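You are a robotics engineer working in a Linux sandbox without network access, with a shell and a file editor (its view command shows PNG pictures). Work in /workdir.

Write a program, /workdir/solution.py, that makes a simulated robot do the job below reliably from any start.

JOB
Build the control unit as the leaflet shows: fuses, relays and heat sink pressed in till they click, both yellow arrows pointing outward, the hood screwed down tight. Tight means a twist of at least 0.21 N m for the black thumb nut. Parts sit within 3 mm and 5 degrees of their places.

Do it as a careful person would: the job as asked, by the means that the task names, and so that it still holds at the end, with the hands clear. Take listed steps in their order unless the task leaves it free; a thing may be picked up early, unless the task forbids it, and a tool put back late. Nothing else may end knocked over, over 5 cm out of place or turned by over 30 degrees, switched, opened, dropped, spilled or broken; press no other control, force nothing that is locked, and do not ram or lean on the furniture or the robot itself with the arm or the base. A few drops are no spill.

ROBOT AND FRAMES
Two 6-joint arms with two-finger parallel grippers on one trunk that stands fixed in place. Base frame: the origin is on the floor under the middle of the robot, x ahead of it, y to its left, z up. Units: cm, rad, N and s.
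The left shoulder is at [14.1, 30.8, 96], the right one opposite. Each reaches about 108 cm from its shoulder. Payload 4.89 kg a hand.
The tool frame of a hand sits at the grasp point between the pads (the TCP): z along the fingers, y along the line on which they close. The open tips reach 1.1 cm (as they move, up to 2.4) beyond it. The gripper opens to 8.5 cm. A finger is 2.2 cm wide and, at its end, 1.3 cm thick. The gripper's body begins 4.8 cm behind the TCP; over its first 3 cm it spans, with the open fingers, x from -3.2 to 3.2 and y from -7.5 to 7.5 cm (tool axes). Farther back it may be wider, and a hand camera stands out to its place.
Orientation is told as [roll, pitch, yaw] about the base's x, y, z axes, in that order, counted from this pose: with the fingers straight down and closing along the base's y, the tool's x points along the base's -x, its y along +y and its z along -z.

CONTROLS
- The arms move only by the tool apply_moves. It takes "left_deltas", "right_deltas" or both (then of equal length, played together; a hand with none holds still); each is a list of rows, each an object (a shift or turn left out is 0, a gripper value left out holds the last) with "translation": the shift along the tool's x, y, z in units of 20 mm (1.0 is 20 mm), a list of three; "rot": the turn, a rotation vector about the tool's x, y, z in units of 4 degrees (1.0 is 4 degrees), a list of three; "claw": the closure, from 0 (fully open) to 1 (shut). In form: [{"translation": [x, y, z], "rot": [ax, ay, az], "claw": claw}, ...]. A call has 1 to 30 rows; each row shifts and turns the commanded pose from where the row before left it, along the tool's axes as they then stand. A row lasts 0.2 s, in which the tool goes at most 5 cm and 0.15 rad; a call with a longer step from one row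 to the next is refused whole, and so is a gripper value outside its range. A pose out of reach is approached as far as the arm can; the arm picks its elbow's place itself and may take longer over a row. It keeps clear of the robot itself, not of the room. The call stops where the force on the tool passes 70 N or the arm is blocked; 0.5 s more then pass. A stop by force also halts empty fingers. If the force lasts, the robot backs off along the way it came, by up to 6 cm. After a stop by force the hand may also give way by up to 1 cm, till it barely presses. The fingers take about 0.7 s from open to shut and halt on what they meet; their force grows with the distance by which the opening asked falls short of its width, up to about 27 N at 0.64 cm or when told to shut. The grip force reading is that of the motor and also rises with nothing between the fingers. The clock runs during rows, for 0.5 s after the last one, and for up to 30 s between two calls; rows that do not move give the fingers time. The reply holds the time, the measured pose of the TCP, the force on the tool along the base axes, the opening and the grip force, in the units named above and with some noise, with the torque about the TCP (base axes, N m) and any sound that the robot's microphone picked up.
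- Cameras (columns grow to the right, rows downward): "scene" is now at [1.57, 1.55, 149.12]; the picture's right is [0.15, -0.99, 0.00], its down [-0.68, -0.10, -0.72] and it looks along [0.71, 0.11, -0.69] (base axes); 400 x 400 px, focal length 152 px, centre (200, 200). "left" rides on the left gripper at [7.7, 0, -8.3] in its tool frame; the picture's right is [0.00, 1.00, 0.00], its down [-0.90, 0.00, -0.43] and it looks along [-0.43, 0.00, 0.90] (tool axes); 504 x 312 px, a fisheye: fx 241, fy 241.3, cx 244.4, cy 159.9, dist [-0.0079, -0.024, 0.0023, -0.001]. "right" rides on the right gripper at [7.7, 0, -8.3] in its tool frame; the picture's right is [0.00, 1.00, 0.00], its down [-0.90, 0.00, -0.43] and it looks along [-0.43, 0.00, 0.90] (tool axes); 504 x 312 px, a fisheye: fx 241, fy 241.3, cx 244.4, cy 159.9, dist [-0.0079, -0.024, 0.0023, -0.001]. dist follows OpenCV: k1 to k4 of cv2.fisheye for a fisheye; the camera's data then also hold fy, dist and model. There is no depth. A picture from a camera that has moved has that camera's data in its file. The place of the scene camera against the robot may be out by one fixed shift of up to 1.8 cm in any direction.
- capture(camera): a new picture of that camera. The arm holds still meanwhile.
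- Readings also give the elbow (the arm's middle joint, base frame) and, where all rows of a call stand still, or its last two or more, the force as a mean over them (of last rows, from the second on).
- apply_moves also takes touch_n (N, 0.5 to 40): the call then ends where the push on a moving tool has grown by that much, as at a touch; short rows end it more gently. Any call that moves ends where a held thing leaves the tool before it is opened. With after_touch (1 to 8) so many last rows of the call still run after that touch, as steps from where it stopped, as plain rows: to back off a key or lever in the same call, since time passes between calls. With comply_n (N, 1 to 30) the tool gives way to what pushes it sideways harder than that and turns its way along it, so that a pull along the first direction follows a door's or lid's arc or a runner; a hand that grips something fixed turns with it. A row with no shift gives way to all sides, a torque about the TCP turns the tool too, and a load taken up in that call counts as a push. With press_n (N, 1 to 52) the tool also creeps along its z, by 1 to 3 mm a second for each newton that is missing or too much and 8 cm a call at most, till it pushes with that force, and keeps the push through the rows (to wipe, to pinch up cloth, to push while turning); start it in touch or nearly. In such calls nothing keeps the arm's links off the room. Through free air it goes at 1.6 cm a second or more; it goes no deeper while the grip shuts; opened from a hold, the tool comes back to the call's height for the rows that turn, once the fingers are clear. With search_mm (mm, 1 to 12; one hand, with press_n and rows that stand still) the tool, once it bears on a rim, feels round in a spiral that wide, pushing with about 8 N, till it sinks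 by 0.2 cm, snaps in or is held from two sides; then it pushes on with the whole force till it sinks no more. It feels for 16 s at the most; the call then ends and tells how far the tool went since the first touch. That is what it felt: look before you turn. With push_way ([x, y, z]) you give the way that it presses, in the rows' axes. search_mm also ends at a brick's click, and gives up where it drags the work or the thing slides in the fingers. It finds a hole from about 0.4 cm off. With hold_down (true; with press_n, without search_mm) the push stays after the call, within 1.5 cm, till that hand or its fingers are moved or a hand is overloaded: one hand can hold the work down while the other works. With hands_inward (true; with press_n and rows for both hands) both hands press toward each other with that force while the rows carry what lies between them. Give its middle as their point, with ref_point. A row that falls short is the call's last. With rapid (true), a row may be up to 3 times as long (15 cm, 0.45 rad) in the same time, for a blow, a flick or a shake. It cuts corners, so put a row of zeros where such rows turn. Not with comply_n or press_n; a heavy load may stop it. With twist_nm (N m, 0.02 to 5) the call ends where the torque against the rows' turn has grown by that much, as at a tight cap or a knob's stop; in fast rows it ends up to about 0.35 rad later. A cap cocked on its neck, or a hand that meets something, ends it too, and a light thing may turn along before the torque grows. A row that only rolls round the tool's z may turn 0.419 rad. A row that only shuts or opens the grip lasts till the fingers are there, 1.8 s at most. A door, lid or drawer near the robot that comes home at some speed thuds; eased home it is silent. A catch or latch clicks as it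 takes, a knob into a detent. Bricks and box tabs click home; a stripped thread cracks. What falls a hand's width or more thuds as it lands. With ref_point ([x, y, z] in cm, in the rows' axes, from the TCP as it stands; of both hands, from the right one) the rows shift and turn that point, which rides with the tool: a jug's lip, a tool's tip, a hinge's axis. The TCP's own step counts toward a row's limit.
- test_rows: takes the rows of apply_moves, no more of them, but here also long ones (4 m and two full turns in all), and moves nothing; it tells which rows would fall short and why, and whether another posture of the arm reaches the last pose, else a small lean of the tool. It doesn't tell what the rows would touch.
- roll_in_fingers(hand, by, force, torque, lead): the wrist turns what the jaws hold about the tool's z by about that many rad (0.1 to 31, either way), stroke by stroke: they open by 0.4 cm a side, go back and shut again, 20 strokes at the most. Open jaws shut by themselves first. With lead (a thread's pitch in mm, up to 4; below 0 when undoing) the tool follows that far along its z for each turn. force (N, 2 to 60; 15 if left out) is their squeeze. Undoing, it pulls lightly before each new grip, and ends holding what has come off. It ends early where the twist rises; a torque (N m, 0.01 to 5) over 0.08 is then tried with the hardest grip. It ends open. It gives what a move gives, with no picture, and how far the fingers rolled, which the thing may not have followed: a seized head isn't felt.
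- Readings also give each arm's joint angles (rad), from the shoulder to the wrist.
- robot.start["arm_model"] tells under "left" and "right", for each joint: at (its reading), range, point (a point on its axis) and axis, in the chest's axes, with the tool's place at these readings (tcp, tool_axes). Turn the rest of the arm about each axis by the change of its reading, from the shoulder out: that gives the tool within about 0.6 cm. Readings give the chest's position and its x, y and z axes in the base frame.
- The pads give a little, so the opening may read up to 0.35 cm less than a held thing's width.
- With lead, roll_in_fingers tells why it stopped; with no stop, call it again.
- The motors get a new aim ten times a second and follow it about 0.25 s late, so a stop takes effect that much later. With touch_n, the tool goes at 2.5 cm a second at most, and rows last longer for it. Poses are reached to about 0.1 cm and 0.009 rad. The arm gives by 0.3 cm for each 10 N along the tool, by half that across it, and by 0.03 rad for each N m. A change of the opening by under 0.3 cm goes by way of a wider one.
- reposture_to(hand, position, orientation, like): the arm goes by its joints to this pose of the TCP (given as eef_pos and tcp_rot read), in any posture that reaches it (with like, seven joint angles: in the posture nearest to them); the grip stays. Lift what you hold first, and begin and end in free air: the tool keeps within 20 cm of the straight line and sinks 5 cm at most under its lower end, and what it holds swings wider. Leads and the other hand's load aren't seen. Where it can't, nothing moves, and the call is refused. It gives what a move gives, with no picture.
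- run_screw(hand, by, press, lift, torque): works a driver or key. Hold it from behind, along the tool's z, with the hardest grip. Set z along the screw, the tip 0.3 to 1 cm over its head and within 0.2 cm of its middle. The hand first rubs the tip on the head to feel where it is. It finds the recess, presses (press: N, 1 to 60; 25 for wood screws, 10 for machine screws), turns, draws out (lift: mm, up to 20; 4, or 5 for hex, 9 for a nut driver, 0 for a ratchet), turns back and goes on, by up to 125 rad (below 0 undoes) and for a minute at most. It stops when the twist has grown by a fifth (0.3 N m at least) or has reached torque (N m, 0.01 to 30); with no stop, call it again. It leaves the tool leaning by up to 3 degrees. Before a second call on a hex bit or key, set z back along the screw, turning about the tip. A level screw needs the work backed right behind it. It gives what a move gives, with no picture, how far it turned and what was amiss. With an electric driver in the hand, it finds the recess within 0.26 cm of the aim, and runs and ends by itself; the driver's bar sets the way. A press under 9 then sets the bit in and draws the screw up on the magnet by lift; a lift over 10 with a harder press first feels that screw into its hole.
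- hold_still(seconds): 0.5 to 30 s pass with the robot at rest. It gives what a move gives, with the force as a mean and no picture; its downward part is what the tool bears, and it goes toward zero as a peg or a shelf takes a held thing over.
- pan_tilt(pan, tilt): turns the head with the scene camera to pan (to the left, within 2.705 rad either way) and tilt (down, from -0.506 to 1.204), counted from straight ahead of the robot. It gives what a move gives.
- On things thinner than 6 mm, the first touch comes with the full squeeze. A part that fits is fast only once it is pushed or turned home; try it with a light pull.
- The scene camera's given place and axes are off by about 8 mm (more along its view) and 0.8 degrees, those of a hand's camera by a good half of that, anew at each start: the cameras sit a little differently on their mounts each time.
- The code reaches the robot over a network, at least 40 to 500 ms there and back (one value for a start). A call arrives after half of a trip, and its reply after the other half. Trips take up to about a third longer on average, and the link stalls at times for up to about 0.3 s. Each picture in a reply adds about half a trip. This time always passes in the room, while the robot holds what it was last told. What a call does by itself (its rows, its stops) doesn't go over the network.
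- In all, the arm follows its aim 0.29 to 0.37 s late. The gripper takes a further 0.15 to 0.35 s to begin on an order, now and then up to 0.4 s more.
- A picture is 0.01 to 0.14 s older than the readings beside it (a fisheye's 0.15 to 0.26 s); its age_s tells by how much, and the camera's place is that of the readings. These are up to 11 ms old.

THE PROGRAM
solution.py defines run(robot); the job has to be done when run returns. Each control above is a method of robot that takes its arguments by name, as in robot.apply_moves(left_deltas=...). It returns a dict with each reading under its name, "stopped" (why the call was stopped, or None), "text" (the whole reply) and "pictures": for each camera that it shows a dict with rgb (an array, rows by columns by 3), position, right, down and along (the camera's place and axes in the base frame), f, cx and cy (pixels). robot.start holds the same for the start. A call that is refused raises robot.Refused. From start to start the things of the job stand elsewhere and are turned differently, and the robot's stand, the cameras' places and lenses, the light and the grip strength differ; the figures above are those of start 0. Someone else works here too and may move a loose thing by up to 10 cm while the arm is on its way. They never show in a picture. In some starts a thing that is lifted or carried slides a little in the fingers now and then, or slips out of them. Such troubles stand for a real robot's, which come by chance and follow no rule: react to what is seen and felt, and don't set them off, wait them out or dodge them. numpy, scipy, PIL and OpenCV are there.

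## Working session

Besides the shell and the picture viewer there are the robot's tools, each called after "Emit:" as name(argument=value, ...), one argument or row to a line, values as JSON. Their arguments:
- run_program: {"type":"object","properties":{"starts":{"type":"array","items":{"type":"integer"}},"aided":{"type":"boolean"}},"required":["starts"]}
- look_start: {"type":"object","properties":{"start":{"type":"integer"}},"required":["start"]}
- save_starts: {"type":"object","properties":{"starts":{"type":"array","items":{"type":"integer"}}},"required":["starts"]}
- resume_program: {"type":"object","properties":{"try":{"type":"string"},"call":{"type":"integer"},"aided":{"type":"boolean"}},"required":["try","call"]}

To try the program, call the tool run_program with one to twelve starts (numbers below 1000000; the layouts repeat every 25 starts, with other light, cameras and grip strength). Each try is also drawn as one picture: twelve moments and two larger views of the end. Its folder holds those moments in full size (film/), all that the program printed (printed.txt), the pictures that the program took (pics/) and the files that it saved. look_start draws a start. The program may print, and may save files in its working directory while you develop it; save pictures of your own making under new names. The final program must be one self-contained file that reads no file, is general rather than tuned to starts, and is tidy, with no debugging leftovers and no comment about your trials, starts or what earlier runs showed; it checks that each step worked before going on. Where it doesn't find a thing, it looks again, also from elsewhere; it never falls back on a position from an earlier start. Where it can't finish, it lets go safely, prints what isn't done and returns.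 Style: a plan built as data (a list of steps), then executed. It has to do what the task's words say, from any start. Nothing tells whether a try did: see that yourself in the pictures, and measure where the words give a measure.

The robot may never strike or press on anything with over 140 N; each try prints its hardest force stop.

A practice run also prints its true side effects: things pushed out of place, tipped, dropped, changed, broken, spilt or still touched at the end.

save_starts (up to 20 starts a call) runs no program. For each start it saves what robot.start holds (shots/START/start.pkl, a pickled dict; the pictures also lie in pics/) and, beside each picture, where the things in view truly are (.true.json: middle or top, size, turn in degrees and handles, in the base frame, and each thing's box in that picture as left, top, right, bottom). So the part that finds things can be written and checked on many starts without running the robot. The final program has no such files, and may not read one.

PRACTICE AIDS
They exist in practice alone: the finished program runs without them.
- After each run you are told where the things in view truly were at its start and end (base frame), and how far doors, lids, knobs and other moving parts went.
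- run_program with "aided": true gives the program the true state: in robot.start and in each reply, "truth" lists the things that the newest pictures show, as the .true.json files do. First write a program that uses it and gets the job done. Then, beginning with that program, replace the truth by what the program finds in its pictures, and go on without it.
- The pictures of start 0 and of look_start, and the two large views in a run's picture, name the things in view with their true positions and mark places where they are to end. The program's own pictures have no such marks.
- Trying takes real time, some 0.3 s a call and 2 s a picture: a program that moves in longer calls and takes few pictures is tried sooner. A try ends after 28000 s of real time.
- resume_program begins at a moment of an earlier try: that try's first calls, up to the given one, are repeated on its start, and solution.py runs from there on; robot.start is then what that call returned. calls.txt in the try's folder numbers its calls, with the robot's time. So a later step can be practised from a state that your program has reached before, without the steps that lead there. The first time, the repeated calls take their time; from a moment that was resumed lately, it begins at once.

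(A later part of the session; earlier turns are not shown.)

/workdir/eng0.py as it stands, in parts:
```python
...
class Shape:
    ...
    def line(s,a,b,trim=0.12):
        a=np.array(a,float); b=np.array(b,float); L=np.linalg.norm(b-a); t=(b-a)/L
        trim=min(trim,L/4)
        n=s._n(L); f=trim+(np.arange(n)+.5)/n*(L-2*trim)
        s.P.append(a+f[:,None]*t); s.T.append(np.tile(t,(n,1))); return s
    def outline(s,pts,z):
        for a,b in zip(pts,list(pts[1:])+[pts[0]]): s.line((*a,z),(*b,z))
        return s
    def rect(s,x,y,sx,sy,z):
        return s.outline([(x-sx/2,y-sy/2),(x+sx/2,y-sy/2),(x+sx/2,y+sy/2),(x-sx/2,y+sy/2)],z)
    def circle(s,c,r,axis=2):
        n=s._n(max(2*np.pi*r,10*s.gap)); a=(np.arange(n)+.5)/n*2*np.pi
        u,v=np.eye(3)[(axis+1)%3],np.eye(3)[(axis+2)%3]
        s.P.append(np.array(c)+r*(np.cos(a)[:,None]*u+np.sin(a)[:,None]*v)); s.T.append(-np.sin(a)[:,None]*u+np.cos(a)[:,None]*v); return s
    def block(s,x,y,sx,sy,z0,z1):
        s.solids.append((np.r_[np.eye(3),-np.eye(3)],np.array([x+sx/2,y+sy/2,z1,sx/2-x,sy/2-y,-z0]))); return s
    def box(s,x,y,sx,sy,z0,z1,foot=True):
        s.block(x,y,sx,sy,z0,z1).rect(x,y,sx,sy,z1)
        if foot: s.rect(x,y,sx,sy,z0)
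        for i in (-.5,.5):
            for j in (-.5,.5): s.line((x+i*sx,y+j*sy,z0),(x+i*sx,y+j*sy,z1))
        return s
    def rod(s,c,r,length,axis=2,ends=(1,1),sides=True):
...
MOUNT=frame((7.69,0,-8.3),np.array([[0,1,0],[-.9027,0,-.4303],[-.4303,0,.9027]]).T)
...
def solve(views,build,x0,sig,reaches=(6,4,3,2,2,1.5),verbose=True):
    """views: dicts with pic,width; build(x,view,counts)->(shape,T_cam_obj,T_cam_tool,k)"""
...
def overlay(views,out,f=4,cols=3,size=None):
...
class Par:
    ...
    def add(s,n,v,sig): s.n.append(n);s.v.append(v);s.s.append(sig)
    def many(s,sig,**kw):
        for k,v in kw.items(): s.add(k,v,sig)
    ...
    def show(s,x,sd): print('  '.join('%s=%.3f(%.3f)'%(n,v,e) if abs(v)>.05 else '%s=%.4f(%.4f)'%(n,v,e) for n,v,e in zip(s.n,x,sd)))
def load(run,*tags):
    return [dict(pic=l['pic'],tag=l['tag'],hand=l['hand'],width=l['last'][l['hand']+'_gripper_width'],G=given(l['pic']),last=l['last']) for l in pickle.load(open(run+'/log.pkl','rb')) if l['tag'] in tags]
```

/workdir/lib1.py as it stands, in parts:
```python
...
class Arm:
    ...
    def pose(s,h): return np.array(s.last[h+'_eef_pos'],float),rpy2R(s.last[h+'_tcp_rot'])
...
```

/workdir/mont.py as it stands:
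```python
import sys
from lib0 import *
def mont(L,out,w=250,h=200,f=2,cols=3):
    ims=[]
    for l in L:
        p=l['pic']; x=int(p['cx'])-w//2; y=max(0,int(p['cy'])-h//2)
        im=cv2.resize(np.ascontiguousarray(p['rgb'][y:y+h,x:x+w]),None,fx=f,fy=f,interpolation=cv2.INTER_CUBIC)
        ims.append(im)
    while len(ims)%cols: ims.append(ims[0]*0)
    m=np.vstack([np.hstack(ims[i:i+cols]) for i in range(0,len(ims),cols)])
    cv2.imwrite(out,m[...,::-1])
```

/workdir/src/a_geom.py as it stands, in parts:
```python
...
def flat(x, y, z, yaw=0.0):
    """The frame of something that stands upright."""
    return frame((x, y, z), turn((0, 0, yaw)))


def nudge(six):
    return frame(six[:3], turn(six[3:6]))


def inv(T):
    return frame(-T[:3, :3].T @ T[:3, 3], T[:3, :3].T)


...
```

Emit:
run_program(
  starts=[6],
  aided=true,
)

```text
start 6: the program ran to its end; ended at 309 s after 146 calls; force stops 0; side effects: none; picture: runs/008_start6/film.png
truly, at the start (base frame, cm): control board middle [70.1, 45.0, 75.4], turned 93.0 degrees; white spacer middle [63.0, 24.9, 74.6], turned 130.0 degrees; white spacer middle [63.2, 12.1, 74.6], turned 164.0 degrees; cooling fan middle [86.0, 12.5, 76.5], turned -124.0 degrees; mains inlet middle [71.5, -23.3, 75.6], turned 47.0 degrees; clear hood middle [88.1, -19.8, 78.7], turned 107.0 degrees; cartridge fuse middle [83.0, 40.2, 75.3], turned -108.0 degrees; cartridge fuse middle [87.6, 38.7, 75.3], turned -108.0 degrees; plug-in relay middle [79.4, 52.3, 75.2], turned 2.0 degrees; plug-in relay middle [85.5, 20.4, 75.2], turned -142.0 degrees; heat sink middle [73.4, 58.8, 75.2], turned -34.0 degrees; black thumb nut middle [97.0, 12.3, 74.9], turned -90.0 degrees; black thumb nut middle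 [75.1, -5.6, 74.9], turned -147.0 degrees; steel chassis middle [74.7, 21.0, 77.9], turned -90.0 degrees
truly, at the end (base frame, cm): control board middle [70.1, 45.0, 75.4], turned 93.0 degrees; white spacer middle [90.7, 49.4, 74.6], turned 24.0 degrees; white spacer middle [63.0, 24.9, 74.6], turned 130.0 degrees; white spacer middle [63.2, 12.1, 74.6], turned 164.0 degrees; white spacer middle [94.3, 27.0, 74.6], turned -108.0 degrees; cooling fan middle [86.0, 12.5, 76.5], turned -124.0 degrees; mains inlet middle [71.5, -23.3, 75.6], turned 47.0 degrees; clear hood middle [88.1, -19.8, 78.7], turned 107.0 degrees; cartridge fuse middle [83.0, 40.2, 75.3], turned -108.0 degrees; cartridge fuse middle [87.6, 38.7, 75.3], turned -108.0 degrees; plug-in relay middle [79.4, 52.3, 75.2], turned 2.0 degrees; plug-in relay middle [85.5, 20.4, 75.2], turned -142.0 degrees; heat sink middle [73.4, 58.8, 75.2], turned -34.0 degrees; black thumb nut middle [97.0, 12.3, 74.9], turned -90.0 degrees; black thumb nut middle [75.1, -5.6, 74.9], turned -147.0 degrees; fuse rest middle [85.2, 39.5, 74.6], turned -108.0 degrees
right hand out of reach, approached as far as the arm can row 18 (row 18: joint 3 at its end (1 is at the shoulder); short by 0.4 cm and 0.07 rad)
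```

```bash
cd /workdir; python3 -c "
from mont import *
L=pickle.load(open('runs/008_start6/log.pkl','rb'))
mont([l for l in L if l['tag'] in ('stud','pillar')],'/tmp/a.png',76,76,5,4)
mont([l for l in L if l['tag'] in ('pocket','clip','nut')][2:14],'/tmp/b.png',124,110,3,4)
"
```

```text
(no output)
```

View /tmp/a.png

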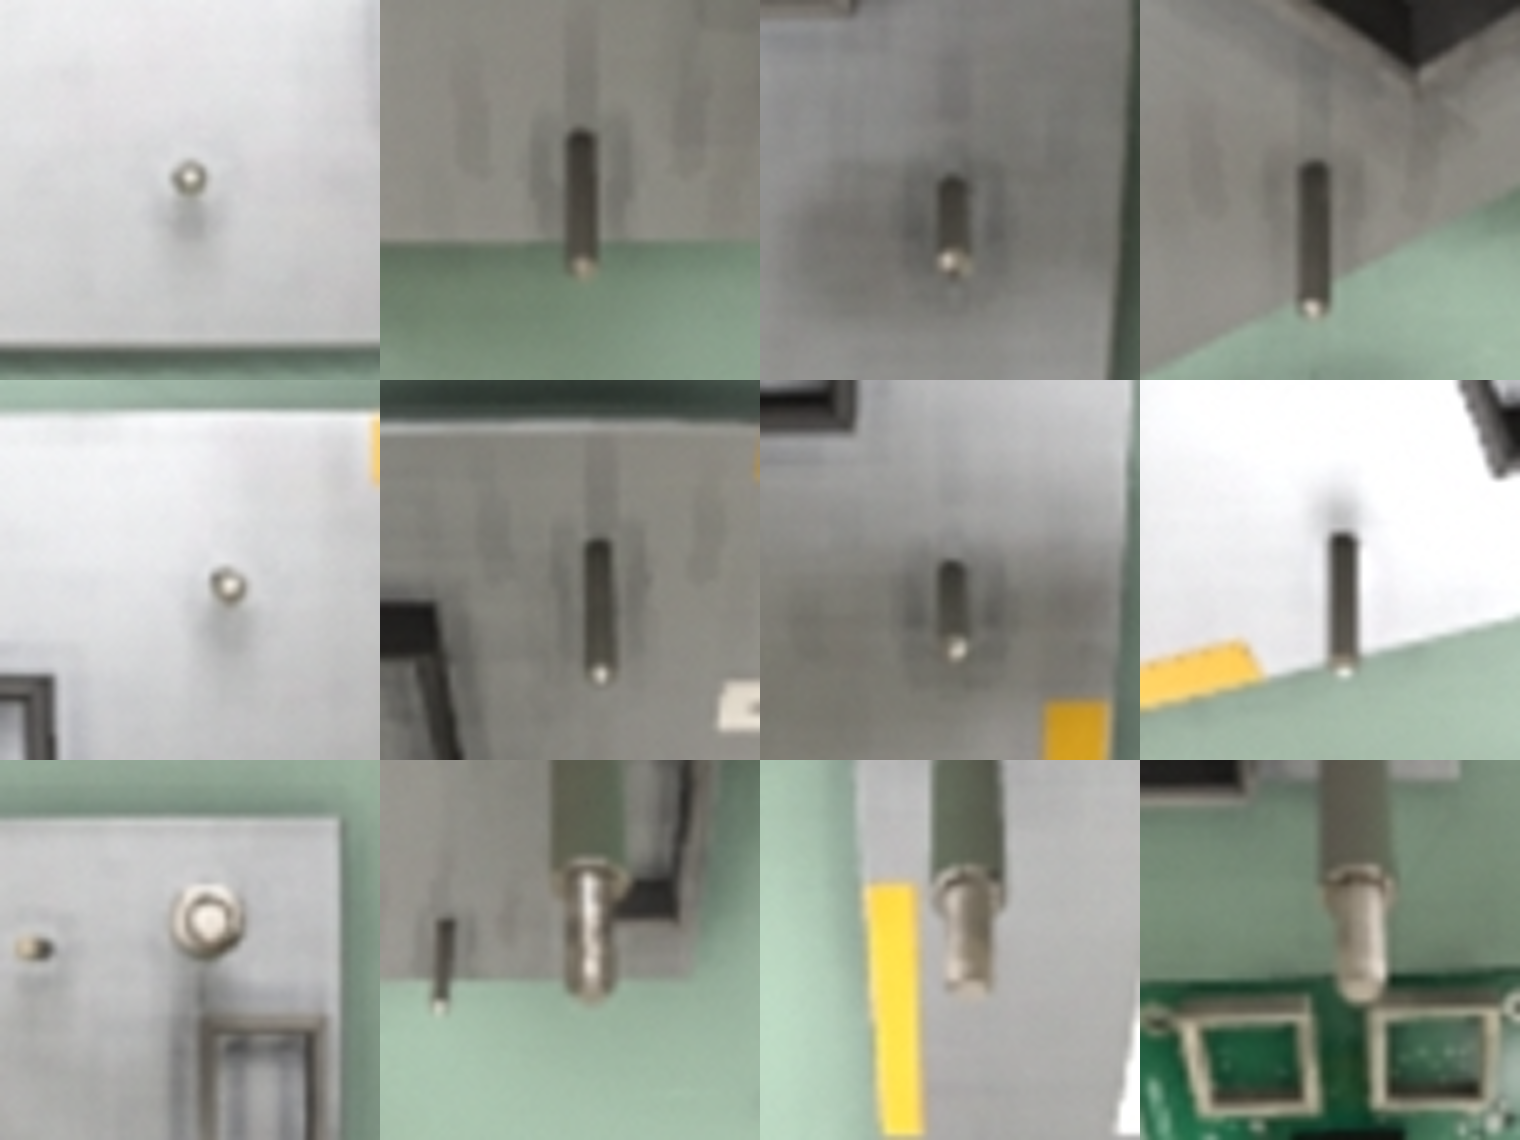

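View /tmp/b.png

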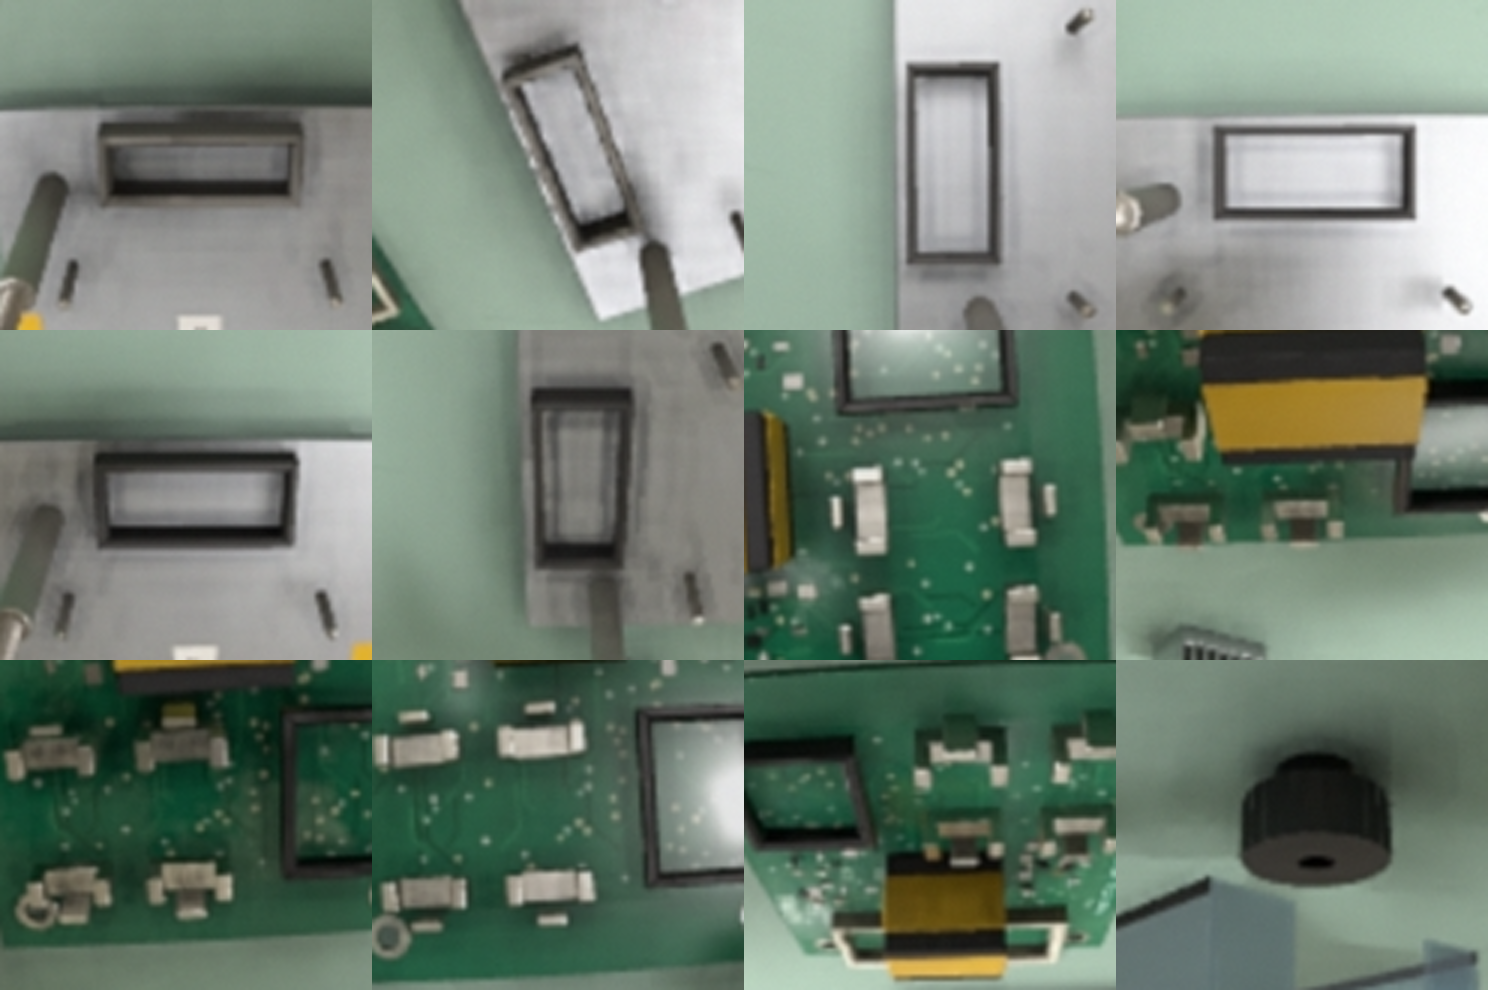

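```bash
cd /workdir; cat > m2.py <<'E'
from eng0 import *
V=load('runs/008_start6','chassis','stud','pillar','pocket')
p=Par()
p.many(.7,cx=0,cy=0,cz=0); p.many(.01,ra=0,rb=0,rc=0)
p.many(.5,x=74.7,y=21); p.add('z',74,0); p.add('yaw',-np.pi/2,.02)
p.many(0,L=22.6); p.many(.1,W=12.6,h=.5,lx=8,ly=1.4,sx=8,sy=.9,s0=-5.8)
p.many(0,k0=0,k1=0,k2=0)
def base(d,cn):
    s=Shape(.4,cn)
    s.block(0,0,d['L'],d['W'],0,d['h']).rect(0,0,d['L'],d['W'],d['h']).rect(0,0,d['lx'],d['ly'],d['h']).rect(0,d['s0'],d['sx'],d['sy'],d['h'])
    return s
def fin(s,d,x,v):
    C=v['G']@nudge(x[:6])
    return s,inv(C)@flat(d['x'],d['y'],d['z'],d['yaw']),inv(C)@v['G']@inv(MOUNT),(d['k0'],d['k1'],d['k2'])
def build(x,v,cn):
    d=p.d(x); s=base(d,cn)
    for sg in (-1,1):
        s.block(sg*9.8,0,3,6.2,0,1.5); s.block(sg*8.7,sg*4.3,1.2,1.2,0,8)
    return fin(s,d,x,v)
x,sd=solve(V[:8],build,p.v,p.s,(10,8,6,4,3,2),False)
x,sd=solve(V,build,x,p.s,(3,2,2,1.5)); p.show(x,sd)
s2=list(p.s); s2[-3:]=[.02,3,3]
x2,sd=solve(V,build,x,s2,(2,1.5,1.5)); p.show(x2,sd)
s2=list(p.s); s2[p.n.index('L')]=.3
x2,sd=solve(V,build,x,s2,(2,1.5,1.5)); p.show(x2,sd)
p.v=list(x)
p.many(.2,ax=6.2,ay=4.2,ar=.2,ah=2.5,px=8.7,py=4.3,pr=.5,ph=6.2,tr=.3,th=7.8,fx=-9.9,fw=2.1,fl=5.6,fh=1.5,ix=9.7,iw=2.6,il=5.6,ih=1.4)
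def build2(x,v,cn):
    d=p.d(x); s=base(d,cn); s.gap=.2
    for i in (-1,1):
        for j in (-1,1): s.rod((i*d['ax'],j*d['ay'],d['h']),d['ar'],d['ah']-d['h'],ends=(1,1))
        s.rod((i*d['px'],i*d['py'],d['h']),d['pr'],d['ph']-d['h']); s.rod((i*d['px'],i*d['py'],d['ph']),d['tr'],d['th']-d['ph'],ends=(0,1))
    s.box(d['fx'],0,d['fw'],d['fl'],d['h'],d['fh']); s.box(d['ix'],0,d['iw'],d['il'],d['h'],d['ih'])
    return fin(s,d,x,v)
x,sd=solve(V,build2,p.v,p.s,(4,3,3,2,2,1.5)); p.show(x,sd)
overlay([V[i] for i in (1,2,9,17,22,26)],'/tmp/a.png')
E
python3 m2.py
```

```text
reach 3 n 5600 median 0.221 inl 0.78
reach 2 n 5609 median 0.221 inl 0.78
reach 2 n 5608 median 0.221 inl 0.78
reach 1.5 n 5608 median 0.221 inl 0.78
cx=-0.270(0.004)  cy=-0.0061(0.0042)  cz=-0.640(0.003)  ra=-0.0092(0.0002)  rb=0.0026(0.0002)  rc=0.0058(0.0001)  x=74.752(0.001)  y=21.011(0.002)  z=74.000(0.000)  yaw=-1.569(0.000)  L=22.600(0.000)  W=12.529(0.003)  h=0.646(0.002)  lx=8.039(0.006)  ly=1.422(0.002)  sx=7.997(0.009)  sy=0.951(0.002)  s0=-5.790(0.002)  k0=0.0000(0.0000)  k1=0.0000(0.0000)  k2=0.0000(0.0000)
reach 2 n 5608 median 0.22 inl 0.78
reach 1.5 n 5607 median 0.22 inl 0.78
reach 1.5 n 5607 median 0.217 inl 0.78
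cx=-0.274(0.004)  cy=-0.0119(0.0045)  cz=-0.648(0.009)  ra=-0.0080(0.0006)  rb=0.0012(0.0009)  rc=0.0058(0.0001)  x=74.752(0.001)  y=21.012(0.002)  z=74.000(0.000)  yaw=-1.569(0.000)  L=22.600(0.000)  W=12.528(0.003)  h=0.644(0.002)  lx=8.039(0.006)  ly=1.422(0.002)  sx=7.997(0.009)  sy=0.951(0.002)  s0=-5.790(0.002)  k0=0.0005(0.0004)  k1=-0.364(0.217)  k2=-0.320(0.139)
reach 2 n 5608 median 0.209 inl 0.82
reach 1.5 n 5510 median 0.203 inl 0.82
reach 1.5 n 5510 median 0.203 inl 0.82
cx=-0.286(0.004)  cy=-0.0068(0.0041)  cz=-0.612(0.003)  ra=-0.0095(0.0002)  rb=0.0033(0.0002)  rc=0.0059(0.0001)  x=74.752(0.001)  y=21.013(0.001)  z=74.000(0.000)  yaw=-1.569(0.000)  L=22.461(0.004)  W=12.505(0.003)  h=0.660(0.002)  lx=8.033(0.006)  ly=1.420(0.002)  sx=8.006(0.008)  sy=0.950(0.002)  s0=-5.778(0.002)  k0=0.0000(0.0000)  k1=0.0000(0.0000)  k2=0.0000(0.0000)
reach 4 n 19170 median 0.294 inl 0.64
reach 3 n 19295 median 0.243 inl 0.73
reach 3 n 19231 median 0.242 inl 0.73
reach 2 n 19229 median 0.229 inl 0.75
reach 2 n 19223 median 0.229 inl 0.75
reach 1.5 n 19220 median 0.222 inl 0.75
cx=-0.284(0.001)  cy=-0.0256(0.0019)  cz=-0.610(0.001)  ra=-0.0103(0.0001)  rb=0.0031(0.0001)  rc=0.0057(0.0001)  x=74.757(0.000)  y=21.010(0.001)  z=74.000(0.000)  yaw=-1.570(0.000)  L=22.600(0.000)  W=12.498(0.002)  h=0.667(0.001)  lx=8.030(0.006)  ly=1.425(0.002)  sx=8.004(0.008)  sy=0.947(0.002)  s0=-5.784(0.001)  k0=0.0000(0.0000)  k1=0.0000(0.0000)  k2=0.0000(0.0000)  ax=6.003(0.001)  ay=4.000(0.001)  ar=0.184(0.001)  ah=2.749(0.003)  px=8.806(0.001)  py=4.396(0.001)  pr=0.489(0.001)  ph=6.115(0.004)  tr=0.282(0.001)  th=7.675(0.004)  fx=-9.795(0.001)  fw=2.169(0.002)  fl=5.666(0.003)  fh=1.719(0.003)  ix=9.609(0.001)  iw=2.621(0.002)  il=5.660(0.003)  ih=1.558(0.002)
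```

View /tmp/a.png

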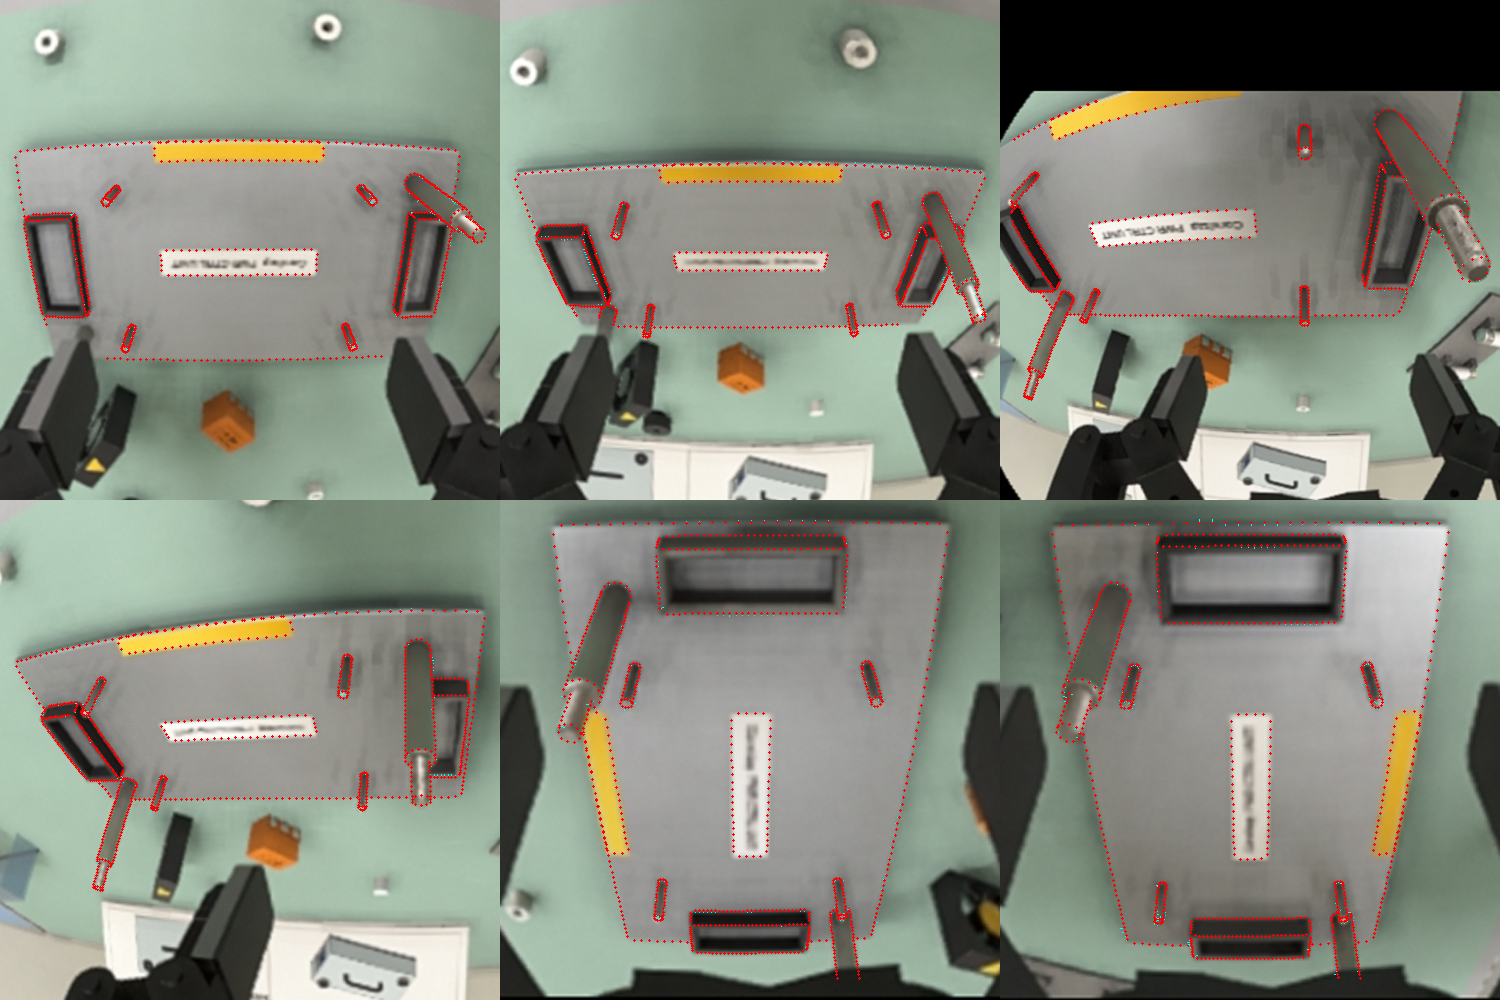

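```bash
cd /workdir; cat > m3.py <<'E'
from eng0 import *
import sys
CAL=np.array([-0.284,-0.0256,-0.610,-0.0103,0.0031,0.0057])
def go(V,pose,dims,shape,reach=(5,4,3,2,2,1.5,1.5),cal=CAL,calsig=0,out=None,sel=None):
    p=Par(); p.many(calsig,cx=cal[0],cy=cal[1],cz=cal[2]); p.many(calsig/70,ra=cal[3],rb=cal[4],rc=cal[5])
    p.many(.2,x=pose[0],y=pose[1]); p.add('yaw',np.radians(pose[2]),.03); p.many(.15,**dims)
    def build(x,v,cn):
        d=p.d(x); s=Shape(.15,cn); shape(s,d)
        C=v['G']@nudge(x[:6])
        return s,inv(C)@flat(d['x'],d['y'],74,d['yaw']),inv(C)@v['G']@inv(MOUNT),(0,0,0)
    x,sd=solve(V,build,p.v,p.s,reach,False); print('  '.join('%s=%.3f'%(n,v) for n,v in zip(p.n,x)))
    if out: overlay([V[i] for i in sel] if sel else V[:6],out)
R6='runs/006_start6';R8='runs/008_start6'
def board(s,d):
    h=d['h']
    s.block(0,0,d['L'],d['W'],0,h).rect(0,0,d['L'],d['W'],h)
    for i in (-1,1):
        for j in (-1,1): s.circle((i*d['hx'],j*d['hy'],h),d['ro']); s.circle((i*d['hx'],j*d['hy'],h),d['ri'])
        s.rect(d['rx'],i*d['ry'],d['rl'],d['rw'],d['rh']).rect(d['rx'],i*d['ry'],d['rl']-2*d['rt'],d['rw']-2*d['rt'],d['rh'])
    s.box(d['kx'],d['ky'],d['kl'],d['kw'],h,d['kh'],foot=False)
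    s.block(d['tx'],0,d['tl'],d['tw'],h,d['th']).rect(d['tx'],0,d['tl'],d['tw'],d['th'])
    for i in (-1,1): s.line((d['tx']+i*d['yl']/2,-1.3,d['th']),(d['tx']+i*d['yl']/2,1.3,d['th']))
if __name__=='__main__':
    go(load(R6,'board')+load(R8,'clip'),(70.1,45,93),dict(L=14,W=10,h=.16,hx=6,hy=4,ro=.45,ri=.25,rx=-4.7,ry=2,rl=3.45,rw=2.75,rh=.9,rt=.3,kx=3.5,ky=2.8,kl=3.65,kw=2.85,kh=.7,tx=-.6,tl=2.2,tw=2.8,th=2.76,yl=1.3),board,out='/tmp/a.png')
    go(load(R6,'relay'),(79.4,52.3,2),dict(l=2.8,w=2.1,h=2.5),lambda s,d:s.box(0,0,d['l'],d['w'],0,d['h']))
    go(load(R6,'fan'),(86,12.5,-124),dict(l=1.5,w=5,h=5,a=-.5,b=.65,c=.7),lambda s,d:s.box(0,0,d['l'],d['w'],0,d['h']).outline([(d['a'],-d['c']),(d['b'],0),(d['a'],d['c'])],d['h']),out='/tmp/b.png')
    go(load(R6,'spacer'),(63,24.9,0),dict(r=.6,h=1.2,ri=.25),lambda s,d:s.rod((0,0,0),d['r'],d['h']).circle((0,0,d['h']),d['ri']))
    go(load(R6,'nut')+load(R8,'nut'),(75.1,-5.6,0),dict(r=1.4,h=1.9,h0=.7,r0=.8,ri=.3),lambda s,d:s.rod((0,0,d['h0']),d['r'],d['h']-d['h0']).rod((0,0,0),d['r0'],d['h0'],ends=(1,0)).circle((0,0,d['h']),d['ri']),out='/tmp/c.png')
    def fuse(s,d):
        s.box(0,0,d['pl'],d['pw'],0,d['ph'])
        for i in (-1,1):
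            s.rod((-d['l']/2,i*d['s'],d['z']),d['r'],d['l'],axis=0)
            for j in (-1,1): s.circle((j*d['c'],i*d['s'],d['z']),d['r']+.02,0)
    go(load(R6,'fuse'),(85.25,39.45,-108),dict(pl=5.6,pw=9.2,ph=.3,l=3.8,s=2.4,z=1.3,r=.5,c=1),fuse,reach=(8,6,5,4,3,2,2,1.5),out='/tmp/d.png')
    def sink(s,d):
        s.block(0,0,d['l'],d['w'],0,d['h'])
        for i in range(8): s.rect((i-3.5)/7*(d['l']-d['t']),0,d['t'],d['w'],d['h'])
    go(load(R6,'sink'),(73.4,58.8,-34),dict(l=3,w=2.2,h=2.5,t=.14),sink,reach=(2,2,2,1.5,1.5),out='/tmp/e.png')
E
python3 m3.py
```

```text
cx=-0.284  cy=-0.026  cz=-0.610  ra=-0.010  rb=0.003  rc=0.006  x=70.141  y=44.976  yaw=1.623  L=13.974  W=9.971  h=0.138  hx=6.000  hy=4.001  ro=0.473  ri=0.257  rx=-4.889  ry=1.994  rl=3.497  rw=2.806  rh=0.726  rt=0.299  kx=3.534  ky=2.913  kl=3.402  kw=2.830  kh=0.611  tx=-0.609  tl=2.184  tw=2.823  th=2.723  yl=1.323
cx=-0.284  cy=-0.026  cz=-0.610  ra=-0.010  rb=0.003  rc=0.006  x=79.500  y=52.283  yaw=0.044  l=2.762  w=2.079  h=2.424
cx=-0.284  cy=-0.026  cz=-0.610  ra=-0.010  rb=0.003  rc=0.006  x=86.010  y=12.536  yaw=-2.168  l=1.461  w=4.944  h=4.948  a=-0.537  b=0.875  c=0.707
cx=-0.284  cy=-0.026  cz=-0.610  ra=-0.010  rb=0.003  rc=0.006  x=63.031  y=24.904  yaw=0.000  r=0.585  h=1.190  ri=0.241
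cx=-0.284  cy=-0.026  cz=-0.610  ra=-0.010  rb=0.003  rc=0.006  x=75.107  y=-5.548  yaw=0.000  r=1.365  h=1.863  h0=0.708  r0=0.757  ri=0.311Traceback (most recent call last):
  File "/workdir/m3.py", line 34, in <module>
    go(load(R6,'fuse'),(85.25,39.45,-108),dict(pl=5.6,pw=9.2,ph=.3,l=3.8,s=2.4,z=1.3,r=.5,c=1),fuse,reach=(8,6,5,4,3,2,2,1.5),out='/tmp/d.png')
    ~~^^^^^^^^^^^^^^^^^^^^^^^^^^^^^^^^^^^^^^^^^^^^^^^^^^^^^^^^^^^^^^^^^^^^^^^^^^^^^^^^^^^^^^^^^^^^^^^^^^^^^^^^^^^^^^^^^^^^^^^^^^^^^^^^^^^^^^^^^
  File "/workdir/m3.py", line 6, in go
    p.many(.2,x=pose[0],y=pose[1]); p.add('yaw',np.radians(pose[2]),.03); p.many(.15,**dims)
                                                                          ~~~~~~^^^^^^^^^^^^
TypeError: Par.many() got multiple values for argument 's'
```

View /tmp/a.png

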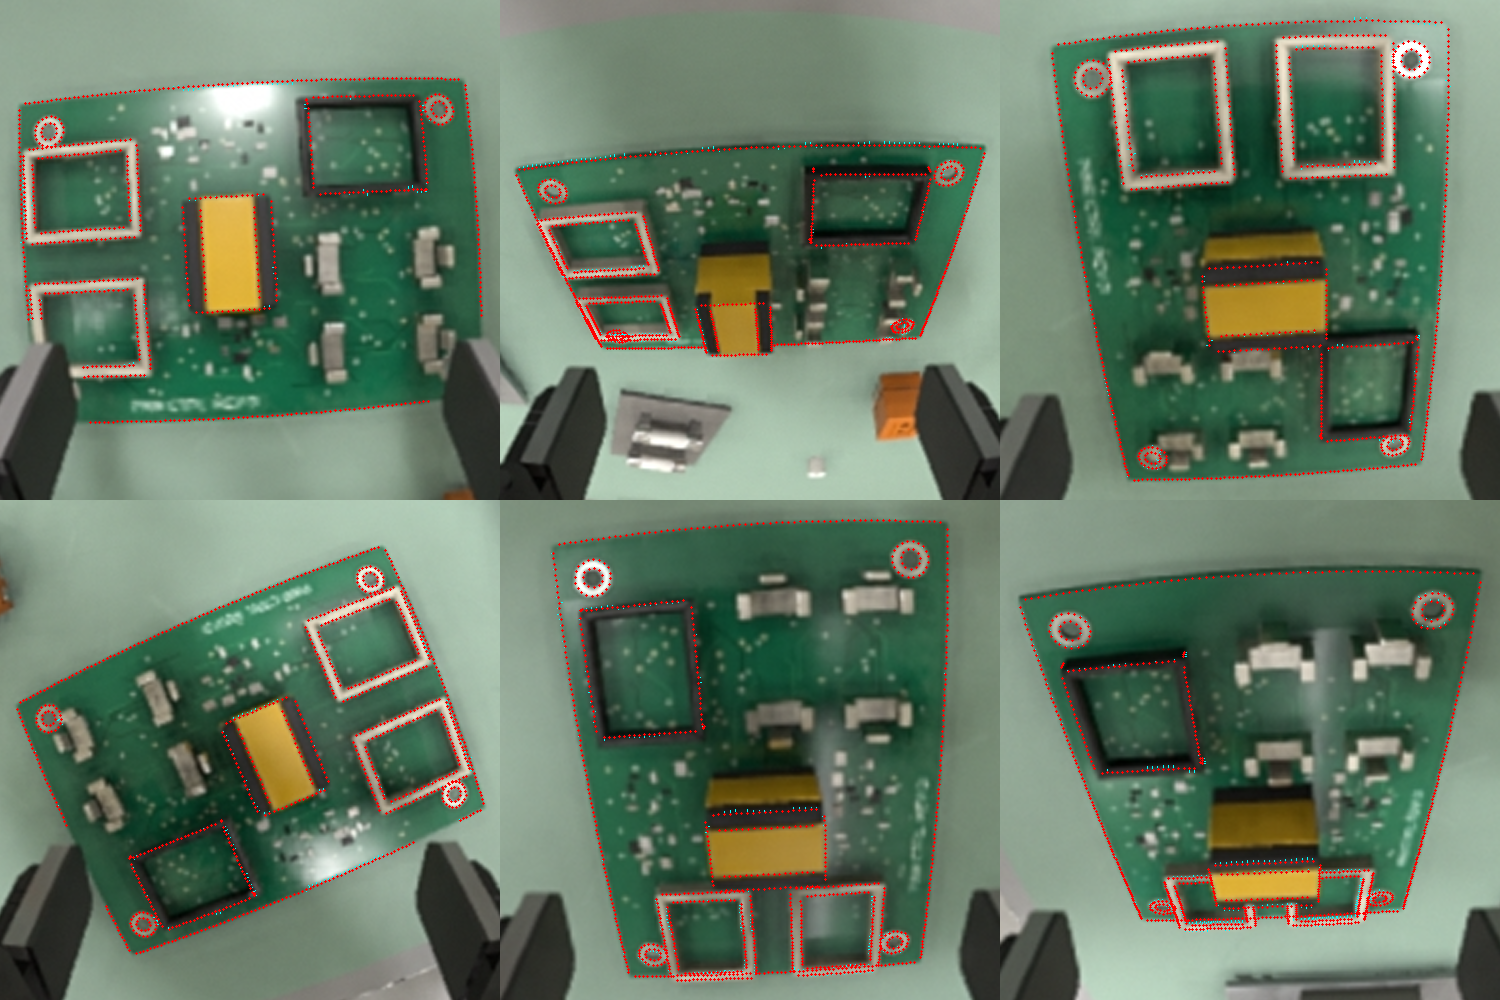

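View /tmp/d.png

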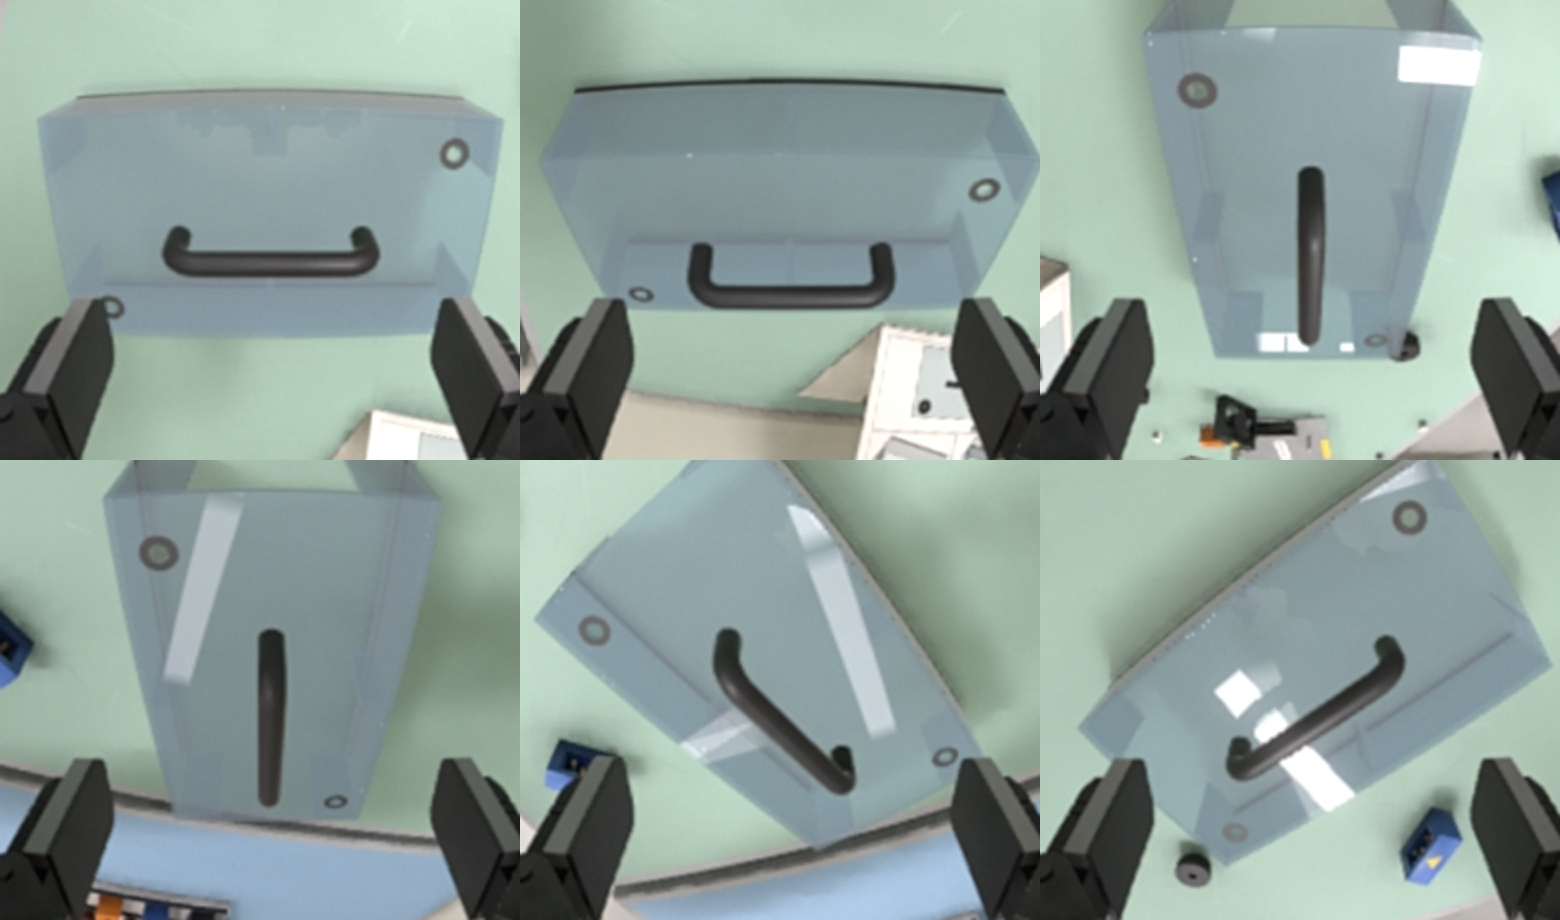

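```bash
cd /workdir; cat > m4.py <<'E'
from m3 import *
def fuse(s,d):
    s.box(0,0,d['pl'],d['pw'],0,d['ph'])
    for i in (-1,1):
        s.rod((-d['l']/2,i*d['sp'],d['z']),d['r'],d['l'],axis=0)
        for j in (-1,1): s.circle((j*d['c'],i*d['sp'],d['z']),d['r']+.02,0)
go(load(R6,'fuse'),(85.25,39.45,-108),dict(pl=5.6,pw=9.2,ph=.3,l=3.8,sp=2.4,z=1.3,r=.5,c=1),fuse,reach=(8,6,5,4,3,2,2,1.5),out='/tmp/d.png')
def sink(s,d):
    s.block(0,0,d['l'],d['w'],0,d['h'])
    for i in range(8): s.rect((i-3.5)/7*(d['l']-d['t']),0,d['t'],d['w'],d['h'])
go(load(R6,'sink'),(73.4,58.8,-34),dict(l=3,w=2.2,h=2.5,t=.14),sink,reach=(2,2,2,1.5,1.5),out='/tmp/e.png')
def b2(s,d):
    s.rect(0,0,14,10,.15)
    for i in (-1,1):
        for j in (-1,1): s.circle((i*6,j*4,.15),.47)
    s.box(d['kx'],d['ky'],d['kl'],d['kw'],.15,d['kh'])
    s.block(-.6,0,2.2,2.8,0,2.7)
    for y in (d['f1'],d['f2']):
        for i in (-1,1):
            for j in (-1,1): s.rect(d['fx']+i*d['fs'],y+j*d['ly'],d['lw'],d['lt'],d['lh'])
            s.rect(d['fx']+i*d['es'],y,d['et'],d['ew'],d['eh'])
V=load(R6,'board')+load(R8,'clip')
go(V,(70.14,44.976,93),dict(kx=3.4,ky=2.9,kl=3.7,kw=2.9,kh=.6,f1=-.5,f2=-3.1,fx=3.7,fs=1.45,ly=.7,lw=.55,lt=.25,lh=1.1,es=2.05,et=.15,ew=.6,eh=.9),b2,reach=(3,3,2,2,1.5),out='/tmp/a.png',sel=[0,3,4,6,8,9])
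# right camera
import eng0
V=load(R8,'chassisR')
def ch(s,d):
    s.gap=.4; h=.65
    s.block(0,0,22.46,12.5,0,h).rect(0,0,22.46,12.5,h).rect(0,0,8,1.42,h).rect(0,-5.79,8,.95,h)
    for i in (-1,1):
        s.rod((i*8.8,i*4.4,h),.49,5.5)
    s.box(-9.8,0,2.17,5.66,h,1.7).box(9.6,0,2.62,5.66,h,1.56)
go(V,(74.75,21,-90),{},ch,reach=(10,8,6,4,3,2,2),cal=np.zeros(6),calsig=.7)
E
python3 m4.py
```

```text
cx=-0.284  cy=-0.026  cz=-0.610  ra=-0.010  rb=0.003  rc=0.006  x=85.343  y=39.450  yaw=-1.878  pl=6.090  pw=10.005  ph=0.196  l=3.791  sp=2.403  z=1.260  r=0.492  c=1.001
cx=-0.284  cy=-0.026  cz=-0.610  ra=-0.010  rb=0.003  rc=0.006  x=73.413  y=58.823  yaw=-0.597  l=3.021  w=2.207  h=2.452  t=0.185
cx=-0.284  cy=-0.026  cz=-0.610  ra=-0.010  rb=0.003  rc=0.006  x=70.138  y=44.966  yaw=1.624  kx=3.410  ky=2.891  kl=3.681  kw=2.861  kh=0.615  f1=-0.493  f2=-2.997  fx=3.606  fs=1.451  ly=0.693  lw=0.590  lt=0.305  lh=1.036  es=1.987  et=0.000  ew=0.583  eh=0.963
cx=-0.263  cy=0.447  cz=-0.075  ra=-0.001  rb=-0.003  rc=-0.003  x=74.656  y=21.020  yaw=-1.570
```

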